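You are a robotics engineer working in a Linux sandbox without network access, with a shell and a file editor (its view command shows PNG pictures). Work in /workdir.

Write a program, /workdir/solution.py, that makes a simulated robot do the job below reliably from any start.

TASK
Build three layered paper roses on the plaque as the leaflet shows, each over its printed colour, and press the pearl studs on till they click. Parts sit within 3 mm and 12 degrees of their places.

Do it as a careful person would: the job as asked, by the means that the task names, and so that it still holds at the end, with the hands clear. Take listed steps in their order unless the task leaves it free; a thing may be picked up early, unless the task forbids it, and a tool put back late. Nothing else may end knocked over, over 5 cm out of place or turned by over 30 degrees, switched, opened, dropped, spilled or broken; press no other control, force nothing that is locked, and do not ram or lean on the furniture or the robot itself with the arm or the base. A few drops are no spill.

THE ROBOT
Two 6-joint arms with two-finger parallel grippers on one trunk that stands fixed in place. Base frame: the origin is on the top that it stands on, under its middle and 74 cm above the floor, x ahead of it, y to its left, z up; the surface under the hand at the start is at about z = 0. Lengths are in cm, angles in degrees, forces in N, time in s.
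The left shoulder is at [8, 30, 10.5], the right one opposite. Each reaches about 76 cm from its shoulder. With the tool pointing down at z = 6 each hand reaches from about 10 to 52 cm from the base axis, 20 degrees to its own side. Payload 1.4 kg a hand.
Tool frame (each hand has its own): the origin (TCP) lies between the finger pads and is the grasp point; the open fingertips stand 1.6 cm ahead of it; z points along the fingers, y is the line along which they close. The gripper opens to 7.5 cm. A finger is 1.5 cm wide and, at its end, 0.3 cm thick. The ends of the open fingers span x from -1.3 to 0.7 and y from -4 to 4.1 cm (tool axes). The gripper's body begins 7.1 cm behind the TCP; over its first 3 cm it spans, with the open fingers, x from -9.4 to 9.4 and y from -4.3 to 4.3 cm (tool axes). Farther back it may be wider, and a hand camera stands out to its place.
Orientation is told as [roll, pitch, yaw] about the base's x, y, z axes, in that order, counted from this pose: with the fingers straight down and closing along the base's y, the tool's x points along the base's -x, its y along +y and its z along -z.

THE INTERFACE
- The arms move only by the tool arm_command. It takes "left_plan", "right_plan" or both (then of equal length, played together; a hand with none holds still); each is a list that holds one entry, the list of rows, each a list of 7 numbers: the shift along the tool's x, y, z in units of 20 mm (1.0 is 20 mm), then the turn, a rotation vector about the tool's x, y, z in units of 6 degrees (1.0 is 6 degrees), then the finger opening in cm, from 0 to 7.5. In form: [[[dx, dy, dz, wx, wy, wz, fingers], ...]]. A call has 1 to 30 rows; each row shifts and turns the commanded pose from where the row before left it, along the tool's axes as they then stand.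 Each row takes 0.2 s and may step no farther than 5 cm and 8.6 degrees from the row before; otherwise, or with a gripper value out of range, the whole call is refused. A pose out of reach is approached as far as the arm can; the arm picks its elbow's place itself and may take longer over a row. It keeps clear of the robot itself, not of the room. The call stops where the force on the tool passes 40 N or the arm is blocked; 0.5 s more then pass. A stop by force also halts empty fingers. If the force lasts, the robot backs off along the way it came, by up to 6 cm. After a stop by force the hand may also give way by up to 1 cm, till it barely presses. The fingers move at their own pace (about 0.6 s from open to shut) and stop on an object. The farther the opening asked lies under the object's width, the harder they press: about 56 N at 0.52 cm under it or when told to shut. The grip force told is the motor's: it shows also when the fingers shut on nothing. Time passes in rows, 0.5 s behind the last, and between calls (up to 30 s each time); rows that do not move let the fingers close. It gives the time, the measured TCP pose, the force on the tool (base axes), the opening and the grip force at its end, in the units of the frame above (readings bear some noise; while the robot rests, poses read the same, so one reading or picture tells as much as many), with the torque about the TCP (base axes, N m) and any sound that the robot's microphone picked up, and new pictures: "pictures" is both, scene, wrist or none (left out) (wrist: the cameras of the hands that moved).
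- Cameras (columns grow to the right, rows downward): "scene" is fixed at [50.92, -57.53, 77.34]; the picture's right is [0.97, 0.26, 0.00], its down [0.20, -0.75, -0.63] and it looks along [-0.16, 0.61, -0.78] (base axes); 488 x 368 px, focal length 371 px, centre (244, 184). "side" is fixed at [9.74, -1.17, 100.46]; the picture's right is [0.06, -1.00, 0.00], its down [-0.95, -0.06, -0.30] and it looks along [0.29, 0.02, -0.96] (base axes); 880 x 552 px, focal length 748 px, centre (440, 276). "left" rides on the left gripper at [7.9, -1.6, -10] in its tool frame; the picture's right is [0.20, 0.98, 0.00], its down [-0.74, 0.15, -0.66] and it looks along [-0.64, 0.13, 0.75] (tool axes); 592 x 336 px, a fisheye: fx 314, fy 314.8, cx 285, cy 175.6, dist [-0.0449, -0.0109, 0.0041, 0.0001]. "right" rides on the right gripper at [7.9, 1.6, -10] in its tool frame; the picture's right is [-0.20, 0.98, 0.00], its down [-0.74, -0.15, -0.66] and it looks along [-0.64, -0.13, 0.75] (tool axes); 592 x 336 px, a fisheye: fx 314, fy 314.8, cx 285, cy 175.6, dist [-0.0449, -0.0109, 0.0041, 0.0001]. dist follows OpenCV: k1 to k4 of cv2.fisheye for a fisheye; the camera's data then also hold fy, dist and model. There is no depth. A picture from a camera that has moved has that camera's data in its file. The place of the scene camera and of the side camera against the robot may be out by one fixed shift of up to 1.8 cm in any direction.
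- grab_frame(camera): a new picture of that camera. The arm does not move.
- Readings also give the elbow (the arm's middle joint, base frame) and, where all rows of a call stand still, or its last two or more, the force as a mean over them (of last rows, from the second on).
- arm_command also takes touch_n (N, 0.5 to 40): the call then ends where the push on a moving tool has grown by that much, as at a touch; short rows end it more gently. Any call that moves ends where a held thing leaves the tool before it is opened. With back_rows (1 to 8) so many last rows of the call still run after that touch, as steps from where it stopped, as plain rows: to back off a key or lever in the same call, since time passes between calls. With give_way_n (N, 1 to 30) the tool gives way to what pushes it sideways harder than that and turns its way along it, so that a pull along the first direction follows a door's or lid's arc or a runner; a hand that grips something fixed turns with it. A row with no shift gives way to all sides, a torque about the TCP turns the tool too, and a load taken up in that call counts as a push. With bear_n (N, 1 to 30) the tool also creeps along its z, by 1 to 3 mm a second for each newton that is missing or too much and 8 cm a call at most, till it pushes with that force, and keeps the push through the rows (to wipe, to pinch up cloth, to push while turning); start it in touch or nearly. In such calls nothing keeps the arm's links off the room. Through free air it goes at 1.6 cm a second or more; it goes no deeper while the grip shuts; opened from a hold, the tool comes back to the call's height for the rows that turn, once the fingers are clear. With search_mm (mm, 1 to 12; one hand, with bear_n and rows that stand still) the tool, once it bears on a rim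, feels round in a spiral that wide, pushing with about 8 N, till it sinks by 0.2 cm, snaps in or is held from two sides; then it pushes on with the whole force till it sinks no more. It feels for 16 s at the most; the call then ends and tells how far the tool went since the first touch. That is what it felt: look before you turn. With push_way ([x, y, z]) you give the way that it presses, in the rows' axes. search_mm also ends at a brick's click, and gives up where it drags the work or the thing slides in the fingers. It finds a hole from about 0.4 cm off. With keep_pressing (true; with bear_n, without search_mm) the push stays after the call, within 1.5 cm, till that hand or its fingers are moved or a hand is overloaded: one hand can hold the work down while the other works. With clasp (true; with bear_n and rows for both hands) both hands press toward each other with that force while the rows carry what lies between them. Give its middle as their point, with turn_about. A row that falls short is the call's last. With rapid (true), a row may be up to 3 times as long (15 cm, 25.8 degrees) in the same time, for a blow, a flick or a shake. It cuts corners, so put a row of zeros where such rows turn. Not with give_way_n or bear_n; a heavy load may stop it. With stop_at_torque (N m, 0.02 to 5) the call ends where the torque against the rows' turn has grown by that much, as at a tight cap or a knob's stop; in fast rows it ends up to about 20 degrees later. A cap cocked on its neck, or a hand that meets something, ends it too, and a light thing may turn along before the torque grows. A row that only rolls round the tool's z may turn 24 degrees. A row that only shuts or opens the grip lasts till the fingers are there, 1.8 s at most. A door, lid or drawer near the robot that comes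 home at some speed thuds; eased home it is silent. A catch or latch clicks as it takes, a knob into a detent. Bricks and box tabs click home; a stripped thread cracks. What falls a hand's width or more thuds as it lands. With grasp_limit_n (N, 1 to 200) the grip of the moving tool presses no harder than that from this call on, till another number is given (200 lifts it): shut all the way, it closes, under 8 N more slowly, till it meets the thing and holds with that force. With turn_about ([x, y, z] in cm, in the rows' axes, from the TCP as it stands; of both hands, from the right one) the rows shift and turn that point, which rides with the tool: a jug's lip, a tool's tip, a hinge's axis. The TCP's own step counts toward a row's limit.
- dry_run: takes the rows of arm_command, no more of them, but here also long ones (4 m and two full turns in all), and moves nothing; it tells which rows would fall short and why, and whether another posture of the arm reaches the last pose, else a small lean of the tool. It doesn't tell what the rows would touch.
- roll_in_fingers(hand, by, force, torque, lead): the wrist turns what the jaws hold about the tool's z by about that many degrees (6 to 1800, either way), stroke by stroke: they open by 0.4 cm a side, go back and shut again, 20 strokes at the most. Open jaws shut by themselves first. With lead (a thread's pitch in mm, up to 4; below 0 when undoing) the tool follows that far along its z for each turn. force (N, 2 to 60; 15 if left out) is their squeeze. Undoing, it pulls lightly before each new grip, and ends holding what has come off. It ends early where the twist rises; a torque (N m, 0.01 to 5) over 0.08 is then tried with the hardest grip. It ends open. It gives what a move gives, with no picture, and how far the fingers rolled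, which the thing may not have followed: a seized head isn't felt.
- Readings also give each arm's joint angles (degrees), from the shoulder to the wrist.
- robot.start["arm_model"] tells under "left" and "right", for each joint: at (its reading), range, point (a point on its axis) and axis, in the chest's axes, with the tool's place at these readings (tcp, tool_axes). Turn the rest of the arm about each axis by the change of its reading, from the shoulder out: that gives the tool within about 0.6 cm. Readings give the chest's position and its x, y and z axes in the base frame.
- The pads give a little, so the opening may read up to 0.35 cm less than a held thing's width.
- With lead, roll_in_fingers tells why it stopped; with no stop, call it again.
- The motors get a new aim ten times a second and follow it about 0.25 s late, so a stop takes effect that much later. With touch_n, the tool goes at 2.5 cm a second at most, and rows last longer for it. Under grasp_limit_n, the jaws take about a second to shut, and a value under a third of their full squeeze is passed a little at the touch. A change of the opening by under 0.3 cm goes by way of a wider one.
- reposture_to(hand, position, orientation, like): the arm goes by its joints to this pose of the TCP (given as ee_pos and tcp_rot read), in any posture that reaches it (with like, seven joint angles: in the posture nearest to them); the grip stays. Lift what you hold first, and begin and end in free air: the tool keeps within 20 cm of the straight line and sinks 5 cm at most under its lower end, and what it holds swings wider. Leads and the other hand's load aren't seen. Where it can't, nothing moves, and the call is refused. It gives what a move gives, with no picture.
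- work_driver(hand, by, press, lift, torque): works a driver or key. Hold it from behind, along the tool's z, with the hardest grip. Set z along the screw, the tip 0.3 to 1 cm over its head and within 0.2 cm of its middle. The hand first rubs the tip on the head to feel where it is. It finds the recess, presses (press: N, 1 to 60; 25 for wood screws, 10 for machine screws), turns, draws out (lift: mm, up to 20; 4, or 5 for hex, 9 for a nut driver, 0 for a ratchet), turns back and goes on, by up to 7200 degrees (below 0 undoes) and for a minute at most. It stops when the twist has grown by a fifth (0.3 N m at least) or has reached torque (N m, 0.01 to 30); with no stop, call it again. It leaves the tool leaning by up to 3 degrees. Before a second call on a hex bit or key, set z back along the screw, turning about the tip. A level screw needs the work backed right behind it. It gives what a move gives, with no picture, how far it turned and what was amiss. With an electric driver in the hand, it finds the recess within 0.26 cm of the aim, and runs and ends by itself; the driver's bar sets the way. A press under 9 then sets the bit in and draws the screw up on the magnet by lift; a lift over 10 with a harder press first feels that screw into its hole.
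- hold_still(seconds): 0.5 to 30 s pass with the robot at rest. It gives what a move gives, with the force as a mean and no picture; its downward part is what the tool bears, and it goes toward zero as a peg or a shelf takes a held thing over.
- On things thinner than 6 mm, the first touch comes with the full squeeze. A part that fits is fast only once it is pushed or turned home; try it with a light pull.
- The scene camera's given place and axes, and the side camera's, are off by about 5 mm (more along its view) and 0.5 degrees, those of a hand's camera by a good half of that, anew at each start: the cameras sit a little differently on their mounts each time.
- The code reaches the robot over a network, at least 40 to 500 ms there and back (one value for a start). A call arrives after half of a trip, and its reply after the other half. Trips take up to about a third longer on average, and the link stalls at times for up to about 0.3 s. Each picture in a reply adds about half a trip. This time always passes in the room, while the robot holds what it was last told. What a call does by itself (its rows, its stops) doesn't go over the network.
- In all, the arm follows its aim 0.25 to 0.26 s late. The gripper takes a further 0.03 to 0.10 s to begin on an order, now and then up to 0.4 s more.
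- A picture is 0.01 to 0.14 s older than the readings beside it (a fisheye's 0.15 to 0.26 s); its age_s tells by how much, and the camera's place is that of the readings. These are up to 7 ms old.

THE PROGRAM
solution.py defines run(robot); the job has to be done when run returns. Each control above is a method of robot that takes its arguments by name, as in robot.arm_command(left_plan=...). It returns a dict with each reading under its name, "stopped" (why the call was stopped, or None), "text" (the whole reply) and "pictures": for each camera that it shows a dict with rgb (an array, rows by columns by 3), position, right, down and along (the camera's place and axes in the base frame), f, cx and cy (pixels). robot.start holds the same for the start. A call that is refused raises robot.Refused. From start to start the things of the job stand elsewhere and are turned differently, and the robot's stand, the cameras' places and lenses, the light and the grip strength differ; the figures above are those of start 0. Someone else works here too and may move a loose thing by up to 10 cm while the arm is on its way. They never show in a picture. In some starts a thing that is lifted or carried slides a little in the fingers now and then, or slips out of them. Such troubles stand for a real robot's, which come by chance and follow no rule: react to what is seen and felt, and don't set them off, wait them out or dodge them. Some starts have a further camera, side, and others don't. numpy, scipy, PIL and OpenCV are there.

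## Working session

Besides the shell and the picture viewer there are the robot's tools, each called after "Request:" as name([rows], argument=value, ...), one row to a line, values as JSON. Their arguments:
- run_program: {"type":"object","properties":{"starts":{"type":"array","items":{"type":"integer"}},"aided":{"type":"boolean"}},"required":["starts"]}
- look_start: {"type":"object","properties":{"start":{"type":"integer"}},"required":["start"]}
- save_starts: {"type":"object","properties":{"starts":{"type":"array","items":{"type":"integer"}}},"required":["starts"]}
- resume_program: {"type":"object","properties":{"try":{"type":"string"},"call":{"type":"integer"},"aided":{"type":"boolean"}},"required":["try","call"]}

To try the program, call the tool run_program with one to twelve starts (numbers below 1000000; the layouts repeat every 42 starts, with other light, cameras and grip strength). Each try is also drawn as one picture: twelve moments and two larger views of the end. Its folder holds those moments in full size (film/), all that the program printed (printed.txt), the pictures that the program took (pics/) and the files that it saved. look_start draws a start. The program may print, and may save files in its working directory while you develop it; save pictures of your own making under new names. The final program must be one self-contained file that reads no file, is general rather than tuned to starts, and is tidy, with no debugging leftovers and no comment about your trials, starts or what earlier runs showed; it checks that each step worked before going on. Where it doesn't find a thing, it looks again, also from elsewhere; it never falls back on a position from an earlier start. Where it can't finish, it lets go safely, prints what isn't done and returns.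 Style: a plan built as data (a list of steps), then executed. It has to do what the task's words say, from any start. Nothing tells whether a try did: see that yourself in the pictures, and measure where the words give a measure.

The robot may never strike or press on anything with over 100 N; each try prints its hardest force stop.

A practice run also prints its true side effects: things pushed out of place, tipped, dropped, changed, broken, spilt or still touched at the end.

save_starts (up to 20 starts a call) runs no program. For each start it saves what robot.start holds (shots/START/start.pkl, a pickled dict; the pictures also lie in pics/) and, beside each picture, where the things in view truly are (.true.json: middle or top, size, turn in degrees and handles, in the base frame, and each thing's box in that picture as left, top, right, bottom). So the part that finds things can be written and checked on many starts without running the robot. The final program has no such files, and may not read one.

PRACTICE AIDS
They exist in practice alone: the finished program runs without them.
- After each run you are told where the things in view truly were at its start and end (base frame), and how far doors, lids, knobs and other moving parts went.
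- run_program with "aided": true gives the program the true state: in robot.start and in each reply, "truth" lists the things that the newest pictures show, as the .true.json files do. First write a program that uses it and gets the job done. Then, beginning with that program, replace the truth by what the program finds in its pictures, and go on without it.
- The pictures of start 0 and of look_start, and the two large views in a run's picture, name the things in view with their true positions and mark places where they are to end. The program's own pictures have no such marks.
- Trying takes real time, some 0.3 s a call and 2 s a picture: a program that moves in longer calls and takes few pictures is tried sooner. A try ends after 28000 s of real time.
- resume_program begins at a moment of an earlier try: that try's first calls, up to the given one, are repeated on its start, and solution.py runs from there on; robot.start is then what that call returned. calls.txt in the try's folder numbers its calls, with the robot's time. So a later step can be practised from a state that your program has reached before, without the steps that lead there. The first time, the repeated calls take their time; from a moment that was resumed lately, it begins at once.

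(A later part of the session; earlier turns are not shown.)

Request:
run_program(starts=[180,189,169,137,142,148,149,152,154,155,160,165])

```text
start 180: the program ran to its end; ended at 1649 s after 953 calls; force stops 0; side effects: none; picture: runs/045_start180/film.png
truly, at the start (base frame, cm): rose plaque middle [25.7, 15.5, 2.0], turned -92.0 degrees; paper leaf pair middle [51.1, 24.8, 0.4], turned -97.0 degrees; large pink petal layer middle [27.7, 43.2, 1.2], turned 46.0 degrees; medium pink petal layer middle [57.0, -13.8, 0.8], turned 40.0 degrees; small pink petal layer middle [15.3, -1.7, 0.6], turned 127.0 degrees; paper leaf pair middle [45.0, 35.1, 0.8], turned -20.0 degrees; large yellow petal layer middle [47.2, 44.6, 1.2], turned -70.0 degrees; medium yellow petal layer middle [6.4, -9.3, 0.8], turned 174.0 degrees; small yellow petal layer middle [43.6, 15.9, 0.6], turned 0.0 degrees; paper leaf pair middle [58.7, 52.0, 0.4], turned 110.0 degrees; large purple petal layer middle [32.8, 52.4, 1.0], turned -168.0 degrees; medium purple petal layer middle [28.4, -15.3, 1.2], turned -138.0 degrees; small purple petal layer middle [48.8, 4.4, 0.6], turned -9.0 degrees; pearl stud middle [24.0, -26.8, 0.7], turned 130.0 degrees; pearl stud middle [39.5, 5.6, 0.7], turned -62.0 degrees; pearl stud middle [37.9, 27.4, 0.7], turned 50.0 degrees
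truly, at the end (base frame, cm): rose plaque middle [25.7, 15.5, 2.0], turned -92.0 degrees; paper leaf pair middle [25.5, 23.3, 2.0], turned -37.0 degrees; large pink petal layer middle [25.5, 23.3, 2.9], turned 16.0 degrees; medium pink petal layer middle [25.5, 23.3, 3.3], turned 124.0 degrees; small pink petal layer middle [25.5, 23.4, 3.6], turned 160.0 degrees; paper leaf pair middle [27.4, 15.4, 2.0], turned -82.0 degrees; large yellow petal layer middle [27.4, 15.5, 2.9], turned -127.0 degrees; medium yellow petal layer middle [27.5, 15.5, 3.3], turned 124.0 degrees; small yellow petal layer middle [27.5, 15.5, 3.6], turned 16.0 degrees; paper leaf pair middle [25.0, 7.7, 2.0], turned 32.0 degrees; large purple petal layer middle [25.0, 7.8, 2.9], turned 89.0 degrees; medium purple petal layer middle [25.0, 7.7, 3.3], turned -163.0 degrees; small purple petal layer middle [25.0, 7.8, 3.6], turned -128.0 degrees; pearl stud middle [25.0, 7.7, 4.2], turned -92.0 degrees; pearl stud middle [27.5, 15.5, 4.2], turned -52.0 degrees; pearl stud middle [25.5, 23.3, 4.2], turned 37.0 degrees
cpu 84 pics 224

start 189: the program ran to its end; ended at 1185 s after 982 calls; force stops 0; side effects: none; picture: runs/045_start189/film.png
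truly, at the start (base frame, cm): rose plaque middle [19.7, 5.3, 2.0], turned 93.0 degrees; paper leaf pair middle [47.6, 43.4, 0.4], turned -175.0 degrees; large pink petal layer middle [17.5, 24.6, 0.8], turned 61.0 degrees; medium pink petal layer middle [49.0, -5.1, 0.8], turned -177.0 degrees; small pink petal layer middle [38.4, -15.1, 1.0], turned 77.0 degrees; paper leaf pair middle [38.7, 34.0, 0.8], turned -110.0 degrees; large yellow petal layer middle [43.7, 12.9, 0.8], turned 59.0 degrees; medium yellow petal layer middle [33.9, -3.2, 0.8], turned 106.0 degrees; small yellow petal layer middle [41.5, -26.5, 1.0], turned 36.0 degrees; paper leaf pair middle [49.2, 3.4, 0.4], turned 145.0 degrees; large purple petal layer middle [32.9, 7.2, 0.8], turned -94.0 degrees; medium purple petal layer middle [12.9, -21.9, 0.8], turned -144.0 degrees; small purple petal layer middle [20.6, -11.9, 0.6], turned 172.0 degrees; pearl stud middle [29.5, -33.7, 0.7], turned 84.0 degrees; pearl stud middle [35.9, -33.0, 0.7], turned -132.0 degrees; pearl stud middle [35.7, 15.5, 0.7], turned 86.0 degrees
truly, at the end (base frame, cm): rose plaque middle [19.6, 5.3, 2.0], turned 93.0 degrees; paper leaf pair middle [19.5, 13.0, 2.0], turned 38.0 degrees; large pink petal layer middle [20.5, -2.5, 2.9], turned 57.0 degrees; medium pink petal layer middle [20.5, -2.5, 3.3], turned 94.0 degrees; small pink petal layer middle [20.5, -2.5, 3.6], turned 129.0 degrees; paper leaf pair middle [20.5, -2.5, 2.0], turned 149.0 degrees; large yellow petal layer middle [17.8, 5.2, 2.9], turned 59.0 degrees; medium yellow petal layer middle [17.8, 5.2, 3.3], turned 94.0 degrees; small yellow petal layer middle [17.8, 5.1, 3.6], turned -14.0 degrees; paper leaf pair middle [17.8, 5.2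, 2.0], turned -76.0 degrees; large purple petal layer middle [19.6, 13.1, 2.9], turned -87.0 degrees; medium purple petal layer middle [19.6, 13.1, 3.3], turned 94.0 degrees; small purple petal layer middle [19.6, 13.1, 3.6], turned -86.0 degrees; pearl stud middle [17.9, 5.2, 4.2], turned 126.0 degrees; pearl stud middle [20.5, -2.5, 4.2], turned -70.0 degrees; pearl stud middle [19.6, 13.1, 4.2], turned 60.0 degrees
pink leaf: it isn't under the hand; trying again
cpu 90 pics 227

start 169: the program ran to its end; ended at 1434 s after 1002 calls; force stops 0; side effects: none; picture: runs/045_start169/film.png
truly, at the start (base frame, cm): rose plaque middle [19.5, -0.4, 2.0], turned -42.0 degrees; paper leaf pair middle [15.4, 31.1, 0.4], turned 124.0 degrees; large pink petal layer middle [32.8, 29.6, 1.2], turned -90.0 degrees; medium pink petal layer middle [20.8, -17.6, 1.2], turned -171.0 degrees; small pink petal layer middle [12.0, -19.1, 0.6], turned -49.0 degrees; paper leaf pair middle [34.2, 38.9, 0.4], turned -171.0 degrees; large yellow petal layer middle [53.5, 31.4, 0.8], turned 179.0 degrees; medium yellow petal layer middle [31.2, -23.8, 1.2], turned 94.0 degrees; small yellow petal layer middle [39.6, -28.3, 1.0], turned 105.0 degrees; paper leaf pair middle [40.7, 27.8, 0.8], turned -135.0 degrees; large purple petal layer middle [12.3, 21.3, 0.8], turned 109.0 degrees; medium purple petal layer middle [37.2, -4.1, 0.8], turned 105.0 degrees; small purple petal layer middle [41.6, -39.9, 0.6], turned -117.0 degrees; pearl stud middle [28.1, -42.5, 0.7], turned -114.0 degrees; pearl stud middle [42.9, -5.7, 0.7], turned -130.0 degrees; pearl stud middle [40.4, 1.1, 0.7], turned 50.0 degrees
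truly, at the end (base frame, cm): rose plaque middle [19.5, -0.4, 2.0], turned -42.0 degrees; paper leaf pair middle [25.1, -5.9, 2.0], turned 84.0 degrees; large pink petal layer middle [13.4, 4.5, 2.9], turned -149.0 degrees; medium pink petal layer middle [13.4, 4.5, 3.3], turned 174.0 degrees; small pink petal layer middle [13.4, 4.5, 3.6], turned -79.0 degrees; paper leaf pair middle [13.4, 4.5, 2.0], turned 13.0 degrees; large yellow petal layer middle [20.7, 1.0, 2.9], turned -6.0 degrees; medium yellow petal layer middle [20.7, 0.9, 3.3], turned 174.0 degrees; small yellow petal layer middle [20.7, 0.9, 3.6], turned 138.0 degrees; paper leaf pair middle [20.7, 1.0, 2.0], turned 149.0 degrees; large purple petal layer middle [25.0, -5.9, 2.9], turned 138.0 degrees; medium purple petal layer middle [25.1, -5.9, 3.3], turned 103.0 degrees; small purple petal layer middle [25.1, -5.9, 3.6], turned -78.0 degrees; pearl stud middle [20.7, 1.0, 4.2], turned -27.0 degrees; pearl stud middle [25.1, -5.9, 4.2], turned -13.0 degrees; letter b block middle [22.6, 56.2, 1.6], turned -90.0 degrees
purple stud: the fingers missed it; trying again
cpu 104 pics 226

start 137: the program ran to its end; ended at 2393 s after 1472 calls; force stops 0; side effects: none; picture: runs/045_start137/film.png
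truly, at the start (base frame, cm): rose plaque middle [33.2, -2.4, 2.0], turned -179.0 degrees; paper leaf pair middle [32.4, 20.8, 0.8], turned -11.0 degrees; large pink petal layer middle [29.8, 27.5, 1.2], turned 83.0 degrees; medium pink petal layer middle [23.4, -24.6, 1.2], turned -85.0 degrees; small pink petal layer middle [31.2, -16.1, 0.6], turned -93.0 degrees; paper leaf pair middle [27.1, 7.3, 0.4], turned -4.0 degrees; large yellow petal layer middle [15.5, 17.4, 0.8], turned 33.0 degrees; medium yellow petal layer middle [18.7, -13.5, 0.8], turned 156.0 degrees; small yellow petal layer middle [38.5, -17.8, 0.6], turned -140.0 degrees; paper leaf pair middle [39.9, 13.6, 0.8], turned 8.0 degrees; large purple petal layer middle [43.1, 32.6, 0.9], turned 1.0 degrees; medium purple petal layer middle [44.0, -38.2, 1.2], turned -40.0 degrees; small purple petal layer middle [45.7, -17.8, 0.6], turned 51.0 degrees; pearl stud middle [33.8, -40.6, 1.1], turned -94.0 degrees; pearl stud middle [49.5, 2.3, 0.7], turned 111.0 degrees; pearl stud middle [29.9, -27.4, 1.1], turned 135.0 degrees
truly, at the end (base frame, cm): rose plaque middle [35.4, -6.2, 2.0], turned -178.0 degrees; paper leaf pair middle [35.5, -8.0, 2.0], turned -168.0 degrees; large pink petal layer middle [43.1, -5.6, 2.9], turned 148.0 degrees; medium pink petal layer middle [43.2, -5.6, 3.3], turned 41.0 degrees; small pink petal layer middle [43.2, -5.6, 3.6], turned 145.0 degrees; paper leaf pair middle [43.2, -5.5, 2.0], turned 57.0 degrees; large yellow petal layer middle [35.4, -8.0, 2.9], turned 147.0 degrees; medium yellow petal layer middle [35.4, -8.1, 3.3], turned -178.0 degrees; small yellow petal layer middle [35.4, -8.1, 3.6], turned -69.0 degrees; paper leaf pair middle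 [27.6, -6.1, 2.0], turned -52.0 degrees; large purple petal layer middle [27.6, -6.1, 2.9], turned 75.0 degrees; medium purple petal layer middle [27.6, -6.1, 3.3], turned 38.0 degrees; small purple petal layer middle [27.6, -6.1, 3.6], turned 74.0 degrees; pearl stud middle [35.5, -8.0, 4.2], turned 40.0 degrees; pearl stud middle [54.6, -1.8, 0.7], turned 91.0 degrees; pearl stud middle [43.2, -5.5, 4.2], turned 100.0 degrees
pink large: the hand can't bring it to the pin as it holds it; trying again
yellow stud: it slipped out of the fingers; trying again
purple stud: it slipped out of the fingers; trying again
purple stud: no hand gets to it; trying again
purple stud: no hand gets to it; trying again
Not done: mount stud purple: it takes too long
Not done: secure stud purple: it isn't on its pin
cpu 218 pics 298

start 142: the program ran to its end; ended at 1870 s after 1042 calls; force stops 0; side effects: none; picture: runs/045_start142/film.png
truly, at the start (base frame, cm): rose plaque middle [36.8, 1.6, 2.0], turned 34.0 degrees; paper leaf pair middle [32.3, 20.7, 0.8], turned 64.0 degrees; large pink petal layer middle [37.8, 29.6, 1.2], turned -90.0 degrees; medium pink petal layer middle [62.8, -29.3, 0.8], turned 134.0 degrees; small pink petal layer middle [43.2, -26.4, 1.0], turned 15.0 degrees; paper leaf pair middle [9.5, 8.4, 0.4], turned 102.0 degrees; large yellow petal layer middle [49.3, 28.8, 1.2], turned -157.0 degrees; medium yellow petal layer middle [13.0, -22.1, 0.8], turned -158.0 degrees; small yellow petal layer middle [39.0, -40.6, 0.6], turned 141.0 degrees; paper leaf pair middle [44.5, 19.8, 0.8], turned -80.0 degrees; large purple petal layer middle [18.3, 35.4, 0.8], turned -127.0 degrees; medium purple petal layer middle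 [39.6, -32.7, 1.2], turned -17.0 degrees; small purple petal layer middle [46.7, -14.0, 0.7], turned -178.0 degrees; pearl stud middle [29.7, -27.4, 1.1], turned 105.0 degrees; pearl stud middle [18.2, -39.4, 0.7], turned -70.0 degrees; pearl stud middle [30.9, -13.4, 0.7], turned -134.0 degrees
truly, at the end (base frame, cm): rose plaque middle [36.8, 1.5, 2.0], turned 34.0 degrees; paper leaf pair middle [30.6, -3.2, 2.0], turned -92.0 degrees; large pink petal layer middle [30.6, -3.1, 2.9], turned -74.0 degrees; medium pink petal layer middle [30.6, -3.2, 3.3], turned -39.0 degrees; small pink petal layer middle [30.6, -3.2, 3.6], turned 70.0 degrees; paper leaf pair middle [35.8, 3.0, 2.0], turned -137.0 degrees; large yellow petal layer middle [35.8, 3.1, 2.9], turned 142.0 degrees; medium yellow petal layer middle [35.8, 3.0, 3.3], turned -110.0 degrees; small yellow petal layer middle [35.8, 3.0, 3.6], turned -74.0 degrees; paper leaf pair middle [43.5, 5.5, 2.0], turned -22.0 degrees; large purple petal layer middle [43.5, 5.5, 2.9], turned 142.0 degrees; medium purple petal layer middle [43.5, 5.6, 3.3], turned 106.0 degrees; small purple petal layer middle [43.5, 5.6, 3.6], turned 70.0 degrees; pearl stud middle [30.6, -3.2, 4.2], turned 159.0 degrees; pearl stud middle [43.5, 5.5, 4.2], turned -85.0 degrees; pearl stud middle [35.8, 3.0, 4.2], turned 130.0 degrees
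pink medium: it slipped out of the fingers; trying again
cpu 113 pics 237

start 148: the program ran to its end; ended at 1418 s after 1004 calls; force stops 0; side effects: none; picture: runs/045_start148/film.png
truly, at the start (base frame, cm): rose plaque middle [35.8, -4.5, 2.0], turned -90.0 degrees; paper leaf pair middle [39.6, 20.2, 0.8], turned -164.0 degrees; large pink petal layer middle [12.6, 10.5, 0.8], turned 117.0 degrees; medium pink petal layer middle [37.3, -25.9, 1.2], turned 30.0 degrees; small pink petal layer middle [50.6, -17.3, 0.6], turned -153.0 degrees; paper leaf pair middle [47.4, -9.6, 0.4], turned 153.0 degrees; large yellow petal layer middle [40.0, 28.1, 1.3], turned -18.0 degrees; medium yellow petal layer middle [24.9, -16.2, 0.8], turned 14.0 degrees; small yellow petal layer middle [15.9, -9.8, 0.6], turned 175.0 degrees; paper leaf pair middle [17.8, -2.3, 0.4], turned 15.0 degrees; large purple petal layer middle [26.4, 28.2, 1.3], turned -5.0 degrees; medium purple petal layer middle [30.1, -31.9, 1.2], turned -85.0 degrees; small purple petal layer middle [47.5, -43.3, 0.6], turned -170.0 degrees; pearl stud middle [18.2, -40.8, 0.7], turned 141.0 degrees; pearl stud middle [51.6, -32.8, 1.1], turned 115.0 degrees; pearl stud middle [12.7, -20.9, 0.7], turned 87.0 degrees
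truly, at the end (base frame, cm): rose plaque middle [35.8, -4.5, 2.0], turned -90.0 degrees; paper leaf pair middle [35.4, 3.3, 2.0], turned 145.0 degrees; large pink petal layer middle [35.4, 3.3, 2.9], turned 18.0 degrees; medium pink petal layer middle [35.4, 3.3, 3.3], turned -18.0 degrees; small pink petal layer middle [35.4, 3.3, 3.6], turned 90.0 degrees; paper leaf pair middle [35.4, -12.3, 2.0], turned -145.0 degrees; large yellow petal layer middle [37.6, -4.5, 2.9], turned 89.0 degrees; medium yellow petal layer middle [37.6, -4.5, 3.3], turned -18.0 degrees; small yellow petal layer middle [37.6, -4.5, 3.6], turned 89.0 degrees; paper leaf pair middle [37.6, -4.5, 2.0], turned 100.0 degrees; large purple petal layer middle [35.4, -12.3, 2.9], turned -126.0 degrees; medium purple petal layer middle [35.4, -12.3, 3.3], turned -18.0 degrees; small purple petal layer middle [35.4, -12.3, 3.6], turned -126.0 degrees; pearl stud middle [37.6, -4.5, 4.2], turned -137.0 degrees; pearl stud middle [35.4, -12.3, 4.2], turned -136.0 degrees; pearl stud middle [35.4, 3.3, 4.2], turned -143.0 degrees
yellow stud: it has shifted in the fingers; trying again
cpu 86 pics 237

start 149: the program ran to its end; ended at 1439 s after 979 calls; force stops 0; side effects: none; picture: runs/045_start149/film.png
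truly, at the start (base frame, cm): rose plaque middle [31.2, 6.4, 2.0], turned -91.0 degrees; paper leaf pair middle [42.8, 8.6, 0.4], turned -132.0 degrees; large pink petal layer middle [12.9, 13.3, 0.8], turned 119.0 degrees; medium pink petal layer middle [10.5, -1.8, 0.8], turned -23.0 degrees; small pink petal layer middle [43.7, -27.7, 1.1], turned -109.0 degrees; paper leaf pair middle [41.3, 43.3, 0.4], turned 33.0 degrees; large yellow petal layer middle [44.7, 24.3, 1.2], turned 79.0 degrees; medium yellow petal layer middle [16.0, -11.4, 0.9], turned 34.0 degrees; small yellow petal layer middle [53.1, -19.7, 0.6], turned -118.0 degrees; paper leaf pair middle [30.6, 26.7, 0.8], turned 156.0 degrees; large purple petal layer middle [39.4, 32.2, 1.2], turned -101.0 degrees; medium purple petal layer middle [36.2, -35.1, 0.8], turned 86.0 degrees; small purple petal layer middle [18.8, 0.7, 0.6], turned -136.0 degrees; pearl stud middle [35.8, -15.0, 1.1], turned -147.0 degrees; pearl stud middle [51.6, -26.4, 0.7], turned 2.0 degrees; grey petal tray middle [32.8, 31.0, 0.6], turned -90.0 degrees
truly, at the end (base frame, cm): rose plaque middle [31.0, 3.4, 2.0], turned -90.0 degrees; paper leaf pair middle [30.5, -4.4, 2.0], turned -145.0 degrees; large pink petal layer middle [30.6, 11.2, 2.9], turned 162.0 degrees; medium pink petal layer middle [30.6, 11.2, 3.3], turned -18.0 degrees; small pink petal layer middle [30.6, 11.2, 3.6], turned 18.0 degrees; paper leaf pair middle [30.6, 11.2, 2.0], turned -36.0 degrees; large yellow petal layer middle [32.7, 3.4, 2.9], turned 90.0 degrees; medium yellow petal layer middle [32.7, 3.4, 3.3], turned 56.0 degrees; small yellow petal layer middle [32.8, 3.4, 3.6], turned -50.0 degrees; paper leaf pair middle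 [32.8, 3.4, 2.0], turned 99.0 degrees; large purple petal layer middle [30.5, -4.4, 2.9], turned 89.0 degrees; medium purple petal layer middle [30.5, -4.4, 3.3], turned 125.0 degrees; small purple petal layer middle [30.5, -4.4, 3.6], turned -126.0 degrees; pearl stud middle [32.8, 3.4, 4.2], turned -158.0 degrees; pearl stud middle [30.6, 11.2, 4.2], turned -102.0 degrees; pearl stud middle [30.5, -4.4, 4.2], turned 92.0 degrees
pink small: it slipped out of the fingers; trying again
cpu 131 pics 227

start 152: the program ran to its end; ended at 2049 s after 1201 calls; force stops 0; side effects: none; picture: runs/045_start152/film.png
truly, at the start (base frame, cm): rose plaque middle [36.7, -6.0, 2.0], turned -90.0 degrees; paper leaf pair middle [18.4, 21.9, 0.4], turned 68.0 degrees; large pink petal layer middle [38.3, 22.6, 1.2], turned 12.0 degrees; medium pink petal layer middle [49.7, -10.1, 0.8], turned 113.0 degrees; small pink petal layer middle [47.5, 2.0, 0.6], turned -119.0 degrees; paper leaf pair middle [43.3, 15.3, 0.8], turned -21.0 degrees; large yellow petal layer middle [54.8, 21.6, 1.0], turned -70.0 degrees; medium yellow petal layer middle [25.0, -37.0, 1.2], turned 82.0 degrees; small yellow petal layer middle [15.7, -27.4, 0.6], turned 155.0 degrees; paper leaf pair middle [25.7, 32.7, 0.4], turned -29.0 degrees; large purple petal layer middle [17.4, 3.8, 0.8], turned -106.0 degrees; medium purple petal layer middle [46.5, -33.4, 1.2], turned -133.0 degrees; small purple petal layer middle [19.9, -17.6, 0.6], turned -87.0 degrees; pearl stud middle [23.9, 1.7, 0.7], turned 174.0 degrees; pearl stud middle [33.4, -24.6, 1.1], turned -8.0 degrees; pearl stud middle [25.0, -2.6, 0.7], turned -32.0 degrees
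truly, at the end (base frame, cm): rose plaque middle [36.7, -6.0, 2.0], turned -90.0 degrees; paper leaf pair middle [38.5, -6.0, 2.0], turned -81.0 degrees; large pink petal layer middle [36.3, 1.8, 2.9], turned -54.0 degrees; medium pink petal layer middle [36.3, 1.7, 3.3], turned -17.0 degrees; small pink petal layer middle [36.3, 1.7, 3.6], turned 89.0 degrees; paper leaf pair middle [36.3, 1.8, 2.0], turned -35.0 degrees; large yellow petal layer middle [38.5, -6.0, 2.9], turned 162.0 degrees; medium yellow petal layer middle [38.5, -6.0, 3.3], turned 54.0 degrees; small yellow petal layer middle [38.5, -6.0, 3.6], turned 90.0 degrees; paper leaf pair middle [36.3, -13.8, 2.0], turned -150.0 degrees; large purple petal layer middle [36.3, -13.8, 2.9], turned -125.0 degrees; medium purple petal layer middle [36.3, -13.9, 3.3], turned -89.0 degrees; small purple petal layer middle [36.3, -13.9, 3.6], turned -54.0 degrees; pearl stud middle [36.3, 1.8, 4.2], turned -146.0 degrees; pearl stud middle [38.5, -6.0, 4.2], turned 12.0 degrees; pearl stud middle [36.3, -13.8, 4.2], turned -62.0 degrees
purple leaf: it isn't under the hand; trying again
purple leaf: it isn't under the hand; trying again
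cpu 169 pics 269

start 154: the program ran to its end; ended at 2108 s after 1617 calls; force stops 0; side effects: none; picture: runs/045_start154/film.png
truly, at the start (base frame, cm): rose plaque middle [35.9, -13.1, 2.0], turned -94.0 degrees; paper leaf pair middle [27.3, 10.3, 0.8], turned -23.0 degrees; large pink petal layer middle [9.6, -8.6, 0.8], turned 23.0 degrees; medium pink petal layer middle [36.8, -55.3, 0.8], turned 110.0 degrees; small pink petal layer middle [10.7, -41.0, 0.6], turned -166.0 degrees; paper leaf pair middle [37.2, 12.4, 0.8], turned -138.0 degrees; large yellow petal layer middle [40.8, 22.4, 0.9], turned -165.0 degrees; medium yellow petal layer middle [20.5, -19.5, 0.8], turned 116.0 degrees; small yellow petal layer middle [24.4, -29.0, 0.7], turned -38.0 degrees; paper leaf pair middle [21.4, -10.1, 0.4], turned -68.0 degrees; large purple petal layer middle [45.9, 8.5, 1.2], turned -100.0 degrees; medium purple petal layer middle [35.1, -46.0, 1.2], turned 80.0 degrees; small purple petal layer middle [61.4, -41.0, 0.6], turned -9.0 degrees; pearl stud middle [13.3, -46.2, 0.7], turned -21.0 degrees; pearl stud middle [50.7, -8.8, 0.7], turned 92.0 degrees; pearl stud middle [36.5, -28.8, 0.7], turned -29.0 degrees
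truly, at the end (base frame, cm): rose plaque middle [35.9, -13.1, 2.0], turned -94.0 degrees; paper leaf pair middle [34.9, -20.9, 2.0], turned -151.0 degrees; large pink petal layer middle [36.1, -5.3, 2.9], turned -59.0 degrees; medium pink petal layer middle [36.1, -5.3, 3.3], turned -167.0 degrees; small pink petal layer middle [36.1, -5.3, 3.6], turned -66.0 degrees; paper leaf pair middle [36.1, -5.3, 2.0], turned 140.0 degrees; large yellow petal layer middle [37.7, -13.2, 2.9], turned 158.0 degrees; medium yellow petal layer middle [37.7, -13.3, 3.3], turned 49.0 degrees; small yellow petal layer middle [37.7, -13.3, 3.6], turned -132.0 degrees; paper leaf pair middle [37.7, -13.2, 2.0], turned -84.0 degrees; large purple petal layer middle [34.9, -20.8, 2.9], turned -135.0 degrees; medium purple petal layer middle [34.9, -20.9, 3.3], turned -169.0 degrees; small purple petal layer middle [34.9, -20.9, 3.6], turned 85.0 degrees; pearl stud middle [7.6, -38.6, 0.7], turned -22.0 degrees; pearl stud middle [37.7, -13.2, 4.2], turned -13.0 degrees; pearl stud middle [36.1, -5.3, 4.2], turned -63.0 degrees
pink small: it slipped out of the fingers; trying again
purple stud: no hand gets to it; trying again
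Not done: mount stud purple: it takes too long
Not done: secure stud purple: it isn't on its pin
cpu 187 pics 343

start 155: the program ran to its end; ended at 1277 s after 973 calls; force stops 0; side effects: none; picture: runs/045_start155/film.png
truly, at the start (base frame, cm): rose plaque middle [34.4, 0.0, 2.0], turned -92.0 degrees; paper leaf pair middle [18.4, 5.5, 0.4], turned -14.0 degrees; large pink petal layer middle [48.6, 8.9, 0.8], turned -35.0 degrees; medium pink petal layer middle [32.2, -43.0, 0.8], turned -19.0 degrees; small pink petal layer middle [30.8, -20.6, 1.0], turned 52.0 degrees; paper leaf pair middle [48.3, 21.0, 0.8], turned -4.0 degrees; large yellow petal layer middle [57.3, 27.8, 0.8], turned 91.0 degrees; medium yellow petal layer middle [19.4, -11.4, 0.8], turned -146.0 degrees; small yellow petal layer middle [44.9, -1.3, 0.6], turned 4.0 degrees; paper leaf pair middle [47.6, -6.5, 0.4], turned 169.0 degrees; large purple petal layer middle [19.8, 26.3, 0.8], turned -78.0 degrees; medium purple petal layer middle [21.0, -31.8, 0.9], turned -128.0 degrees; small purple petal layer middle [49.2, -12.4, 0.6], turned -52.0 degrees; pearl stud middle [19.9, 0.3, 0.7], turned -32.0 degrees; pearl stud middle [57.2, -25.6, 0.7], turned 128.0 degrees; pearl stud middle [46.3, -31.5, 1.1], turned -51.0 degrees
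truly, at the end (base frame, cm): rose plaque middle [34.4, 0.0, 2.0], turned -92.0 degrees; paper leaf pair middle [34.1, 7.9, 2.0], turned -37.0 degrees; large pink petal layer middle [34.1, 7.9, 2.9], turned -127.0 degrees; medium pink petal layer middle [34.2, 7.9, 3.3], turned -91.0 degrees; small pink petal layer middle [34.2, 7.9, 3.6], turned 160.0 degrees; paper leaf pair middle [36.2, 0.0, 2.0], turned -82.0 degrees; large yellow petal layer middle [36.1, 0.0, 2.9], turned 89.0 degrees; medium yellow petal layer middle [36.2, 0.0, 3.3], turned -91.0 degrees; small yellow petal layer middle [36.2, 0.0, 3.6], turned -129.0 degrees; paper leaf pair middle [33.7, -7.7, 2.0], turned -146.0 degrees; large purple petal layer middle [33.7, -7.8, 2.9], turned 161.0 degrees; medium purple petal layer middle [33.7, -7.7, 3.3], turned -91.0 degrees; small purple petal layer middle [33.7, -7.8, 3.6], turned -128.0 degrees; pearl stud middle [34.2, 7.9, 4.2], turned 5.0 degrees; pearl stud middle [33.7, -7.7, 4.2], turned -133.0 degrees; pearl stud middle [36.2, 0.0, 4.2], turned -59.0 degrees
cpu 90 pics 222

start 160: the program ran to its end; ended at 1247 s after 947 calls; force stops 0; side effects: none; picture: runs/045_start160/film.png
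truly, at the start (base frame, cm): rose plaque middle [27.9, -19.2, 2.0], turned -170.0 degrees; paper leaf pair middle [13.2, -3.2, 0.4], turned -140.0 degrees; large pink petal layer middle [48.8, -20.6, 0.8], turned 36.0 degrees; medium pink petal layer middle [16.7, -49.4, 0.9], turned -111.0 degrees; small pink petal layer middle [45.5, -36.9, 0.6], turned 112.0 degrees; paper leaf pair middle [37.6, 4.7, 0.8], turned -178.0 degrees; large yellow petal layer middle [47.1, 6.5, 1.2], turned -25.0 degrees; medium yellow petal layer middle [31.5, -50.2, 1.2], turned 55.0 degrees; small yellow petal layer middle [40.9, -31.4, 0.6], turned -82.0 degrees; paper leaf pair middle [38.1, -4.5, 0.8], turned 28.0 degrees; large purple petal layer middle [47.8, -3.2, 1.2], turned -160.0 degrees; medium purple petal layer middle [35.5, -65.2, 0.9], turned 4.0 degrees; small purple petal layer middle [25.8, -65.5, 0.6], turned -134.0 degrees; pearl stud middle [38.4, -59.9, 1.1], turned 28.0 degrees; pearl stud middle [53.8, -54.5, 0.7], turned 137.0 degrees; pearl stud middle [30.9, -31.4, 0.7], turned 88.0 degrees
truly, at the end (base frame, cm): rose plaque middle [19.3, -21.6, 2.0], turned -171.0 degrees; paper leaf pair middle [16.8, -2.1, 0.4], turned -139.0 degrees; large pink petal layer middle [26.9, -20.0, 2.9], turned 8.0 degrees; medium pink petal layer middle [26.9, -19.9, 3.3], turned -22.0 degrees; small pink petal layer middle [26.9, -19.9, 3.6], turned 86.0 degrees; paper leaf pair middle [37.4, 6.0, 0.8], turned 174.0 degrees; large yellow petal layer middle [47.0, 6.5, 1.2], turned -25.0 degrees; medium yellow petal layer middle [31.5, -50.2, 1.2], turned 55.0 degrees; small yellow petal layer middle [40.9, -31.4, 0.6], turned -82.0 degrees; paper leaf pair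 middle [26.9, -19.9, 2.0], turned 65.0 degrees; large purple petal layer middle [47.7, -3.2, 1.2], turned -160.0 degrees; medium purple petal layer middle [35.5, -65.2, 0.9], turned 4.0 degrees; small purple petal layer middle [25.8, -65.5, 0.6], turned -134.0 degrees; pearl stud middle [38.4, -59.9, 1.1], turned 28.0 degrees; pearl stud middle [53.8, -54.5, 0.7], turned 137.0 degrees; pearl stud middle [26.9, -19.9, 4.2], turned 119.0 degrees
pink leaf: the hand can't bring it to the pin as it holds it; trying again
Not done: mount leaf yellow: it didn't get on its pin
Not done: mount leaf purple: it didn't get on its pin
Not done: secure leaf yellow: it isn't on its pin
Not done: secure leaf purple: it isn't on its pin
Not done: mount large yellow: the part below it is missing
Not done: mount large purple: the part below it is missing
Not done: secure large yellow: it isn't on its pin
Not done: secure large purple: it isn't on its pin
Not done: mount medium yellow: the part below it is missing
Not done: mount medium purple: the part below it is missing
Not done: secure medium yellow: it isn't on its pin
Not done: secure medium purple: it isn't on its pin
Not done: mount small yellow: the part below it is missing
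Not done: mount small purple: the part below it is missing
Not done: secure small yellow: it isn't on its pin
Not done: secure small purple: it isn't on its pin
Not done: mount stud yellow: the part below it is missing
Not done: secure stud yellow: it isn't on its pin
Not done: mount stud purple: the part below it is missing
Not done: secure stud purple: it isn't on its pin
cpu 244 pics 161

start 165: the program ran to its end; ended at 1069 s after 872 calls; force stops 0; side effects: none; picture: runs/045_start165/film.png
truly, at the start (base frame, cm): rose plaque middle [36.0, 8.7, 2.0], turned -91.0 degrees; paper leaf pair middle [20.3, 20.6, 0.4], turned -74.0 degrees; large pink petal layer middle [24.4, 39.5, 1.2], turned -96.0 degrees; medium pink petal layer middle [34.5, -32.6, 0.8], turned -163.0 degrees; small pink petal layer middle [21.5, -18.2, 0.7], turned 72.0 degrees; paper leaf pair middle [39.2, 39.9, 0.8], turned -76.0 degrees; large yellow petal layer middle [56.4, 42.1, 0.8], turned -88.0 degrees; medium yellow petal layer middle [16.5, -10.5, 0.8], turned -85.0 degrees; small yellow petal layer middle [32.1, -10.9, 1.0], turned -134.0 degrees; paper leaf pair middle [48.2, 5.2, 0.4], turned 176.0 degrees; large purple petal layer middle [14.0, 41.4, 1.0], turned 140.0 degrees; medium purple petal layer middle [10.8, 8.0, 0.8], turned 38.0 degrees; small purple petal layer middle [48.2, 15.8, 0.6], turned 89.0 degrees; pearl stud middle [38.9, -19.4, 1.1], turned 133.0 degrees; pearl stud middle [26.3, 1.8, 0.7], turned 35.0 degrees; pearl stud middle [51.2, -18.3, 1.1], turned 115.0 degrees
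truly, at the end (base frame, cm): rose plaque middle [36.0, 8.7, 2.0], turned -91.0 degrees; paper leaf pair middle [37.8, 8.8, 2.0], turned -80.0 degrees; large pink petal layer middle [35.7, 16.6, 2.9], turned -127.0 degrees; medium pink petal layer middle [35.7, 16.6, 3.3], turned -18.0 degrees; small pink petal layer middle [35.7, 16.6, 3.6], turned -125.0 degrees; paper leaf pair middle [35.5, 0.9, 2.0], turned -145.0 degrees; large yellow petal layer middle [37.8, 8.8, 2.9], turned 17.0 degrees; medium yellow petal layer middle [37.8, 8.8, 3.3], turned -18.0 degrees; small yellow petal layer middle [37.8, 8.8, 3.6], turned 19.0 degrees; paper leaf pair middle [35.7, 16.5, 2.0], turned 144.0 degrees; large purple petal layer middle [35.5, 0.9, 2.9], turned 90.0 degrees; medium purple petal layer middle [35.5, 0.9, 3.3], turned 125.0 degrees; small purple petal layer middle [35.5, 1.0, 3.6], turned 89.0 degrees; pearl stud middle [37.8, 8.7, 4.2], turned -66.0 degrees; pearl stud middle [35.7, 16.5, 4.2], turned 84.0 degrees; pearl stud middle [35.5, 0.9, 4.2], turned 163.0 degrees
cpu 84 pics 208
```

```bash
cd /workdir; F=' rim \|held\|tip\|  down\|clues'; echo 137; grep -v "$F" runs/045_start137/trace.txt | awk '/MOUNT stud purple/{f=1} f' | cut -c1-130 | head -22; head -1 runs/045_start137/trace.txt | cut -c1-60; echo 154; grep -v "$F" runs/045_start154/trace.txt | awk '/MOUNT stud pink/{f=1} f' | grep -v "=>\|turns\|snap" | cut -c1-130 | head -50; echo 160; head -1 runs/045_start160/trace.txt | cut -c1-60; grep -v "$F" runs/045_start160/trace.txt | awk '/MOUNT leaf yellow/{f=1} f' | cut -c1-130 | head -12; grep '!!' tmp/o2.txt | cut -c1-200
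```

```text
137
#1006 MOUNT stud purple
#1007   choose right cost 22.3 tilt -28 spin -29 direct 0 1.4 [53.79 -2.50  0.00]  lean 0
#1011   search stud pearl [53.79 -2.50  0.00]
#1027   EXAMINE stud pearl [53.79 -2.50  0.00] -> (array([54.00, -2.47,  0.71]), 0, True, False) None
#1028   choose right cost 32.1 tilt -27 spin -50 direct 0 1.5 [54.00 -2.47  0.00]  lean 0
#1032     follow 0.88 False [54.25 -2.67  0.71]
#1033   choose right cost 37.4 tilt -9 spin -67 direct 0 1.5 [54.25 -2.67  0.00]  lean 0
#1035     follow 0.88 False [54.50 -2.62  0.71]
#1046   !! move it slipped out of the fingers
#1065   EXAMINE stud pearl [54.84 -2.37  0.00] -> (array([54.37, -1.93,  0.71]), 0, True, False) None
#1070   choose left cost 34.1 tilt -19 spin 56 direct 0 1.5 [54.37 -1.93  0.00]  lean 0
#1075     follow 0.91 False [54.72 -1.73  0.71]
#1075   search stud pearl [54.72 -1.73  0.00]
#1096   EXAMINE stud pearl [54.72 -1.73  0.00] -> (array([54.39, -1.92,  0.71]), 0, True, False) None
#1101   choose left cost 34.1 tilt -19 spin 56 direct 0 1.5 [54.39 -1.92  0.00]  lean 0
#1106     follow 0.93 False [54.79 -1.72  0.71]
#1106   search stud pearl [54.79 -1.72  0.00]
#1127   EXAMINE stud pearl [54.79 -1.72  0.00] -> (array([54.38, -1.94,  0.71]), 0, True, False) None
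#1132   choose left cost 34.6 tilt -19 spin 56 direct 0 1.5 [54.38 -1.94  0.00]  lean 0
#1137     follow 0.93 False [54.68 -1.79  0.71]
#1137   search stud pearl [54.68 -1.79  0.00]
#1158   EXAMINE stud pearl [54.68 -1.79  0.00] -> (array([54.40, -1.90,  0.71]), 0, True, False) None
#63 plaque [35.33 -6.22] -178 foot 54.5 trays 2 la-pu(43,33)
154
#866 MOUNT stud pink
#867   choose right cost 0.3 tilt -0 spin 66 direct 1 1.4 [ 36.48 -28.83   0.00]  lean 0
#872   choose right cost 0.3 tilt 0 spin 66 direct 1 1.4 [ 36.72 -28.87   0.01]  lean 0
#888   over [ 40  37  66  76   1   2]
#902 SECURE stud pink
#906 MOUNT stud yellow
#907   choose right cost 1.5 tilt 10 spin 82 direct 1 1.4 [50.77 -8.80  0.00]  lean 0
#912   choose right cost 1.6 tilt 10 spin 83 direct 1 1.4 [50.92 -9.07  0.02]  lean 0
#934   over [ 26  36  70  81   2 -13]
#952 SECURE stud yellow
#956 MOUNT stud purple
#956   search stud pearl [ 36.00 -13.13   1.60]
#957   choose right cost 0.3 tilt 10 spin 3 direct 1 1.4 [ 13.02 -46.98   0.00]  lean 0
#961   search stud pearl [ 13.02 -46.98   0.00]
#965   choose left cost 3.1 tilt 0 spin 25 direct 0 1.4 [32.13 -0.09  1.60]  lean 0
#969   search stud pearl [32.13 -0.09  1.60]
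#982   choose right cost 10.4 tilt 40 spin 1 direct 0 1.4 [  9.71 -41.60   0.00]  lean 0
#986   search stud pearl [  9.71 -41.60   0.00]
#987   choose right cost 21.0 tilt -28 spin 2 direct 0 1.4 [ 54.35 -34.55   0.00]  lean 0
#991   search stud pearl [ 54.35 -34.55   0.00]
#991   EXAMINE stud pearl [  9.71 -41.60   0.00] -> None None
#1007   EXAMINE stud pearl [32.13 -0.09  1.60] -> None None
#1007   EXAMINE stud pearl [ 13.02 -46.98   0.00] -> None None
#1088   choose left cost 4.7 tilt 10 spin 3 direct 0 1.4 [ 39.45  28.09   0.00]  lean 0
#1092   search stud pearl [ 39.45  28.09   0.00]
#1159   search stud pearl [  9.83  24.22   0.00]
#1192   search stud pearl [ 68.45  52.12   0.00]
#1205   choose left cost 32.5 tilt -35 spin -44 direct 0 1.4 [ 50.36  72.93   0.00]  lean 0
#1209   search stud pearl [ 50.36  72.93   0.00]
#1271   choose left cost 14.3 tilt 22 spin -84 direct 0 1.4 [ 50.00  28.31   0.00]  lean 0
#1276   search stud pearl [ 50.00  28.31   0.00]
#1289   choose left cost 28.1 tilt 28 spin 38 direct 0 1.4 [ 10.10  36.29   0.00]  lean 0
#1294       arm_command ["left hand out of reach, approached as far as the arm can: row 3 (row 3: the arm would meet the robot's b
#1297   search stud pearl [ 10.10  36.29   0.00]
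#1517   choose right cost 3.3 tilt -0 spin -15 direct 0 1.4 [ 29.85 -24.53   1.60]  lean 0
#1521   search stud pearl [ 29.85 -24.53   1.60]
#1541   EXAMINE stud pearl [ 29.85 -24.53   1.60] -> (array([ 38.56, -13.02,   3.09]), 0, True, True) None
#1541   search stud pearl [ 38.56 -13.02   2.38]
#1561   EXAMINE stud pearl [ 38.56 -13.02   2.38] -> None None
#1614   !! search it takes too long
#1614 SECURE stud purple
#1614   !! secure it isn't on its pin
160
#61 plaque [ 19.20 -21.63] -171 foot 55.0 trays 2 st-pe(50,1
#128 MOUNT leaf yellow
#132   choose left cost 8.0 tilt -0 spin 7 direct 0 0 [ 37.16   4.73   0.36] [ 1.25  2.17  0.00] lean 0
#137   choose left cost 8.0 tilt 0 spin 7 direct 0 0 [ 37.47   4.49   0.37] [-1.77  1.77  0.00] lean 0
#137   SLIDE
#149   choose left cost 8.0 tilt 0 spin 6 direct 0 0 [ 35.78   6.46   0.31] [ 2.50  0.00  0.00] lean 1
#154   choose left cost 8.0 tilt 1 spin 7 direct 0 0 [ 36.39   5.49   0.42] [-2.41  0.65  0.00] lean 1
#154   SLIDE
#164   choose left cost 8.0 tilt 0 spin 8 direct 0 0 [ 33.69   6.08   0.34] [ 2.50  0.00  0.00] lean 1
#169   choose left cost 8.0 tilt 1 spin 8 direct 0 0 [ 34.63   5.72   0.39] [ 2.50  0.00  0.00] lean 1
#169   SLIDE
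#179   choose left cost 8.0 tilt 0 spin 5 direct 0 0 [ 37.25   6.03   0.36] [-2.50  0.00  0.00] lean 1
#184   choose left cost 8.0 tilt 1 spin 6 direct 0 0 [ 36.77   5.90   0.40] [-2.50  0.00  0.00] lean 1
7 stud(24,2) NONE!!
20 large(42,22) D7; stud(40,-7) NONE!!
29 leaf(48,-6) NONE!!; medium(21,-32) S r4 D0; small(45,-1) NONE!!
```

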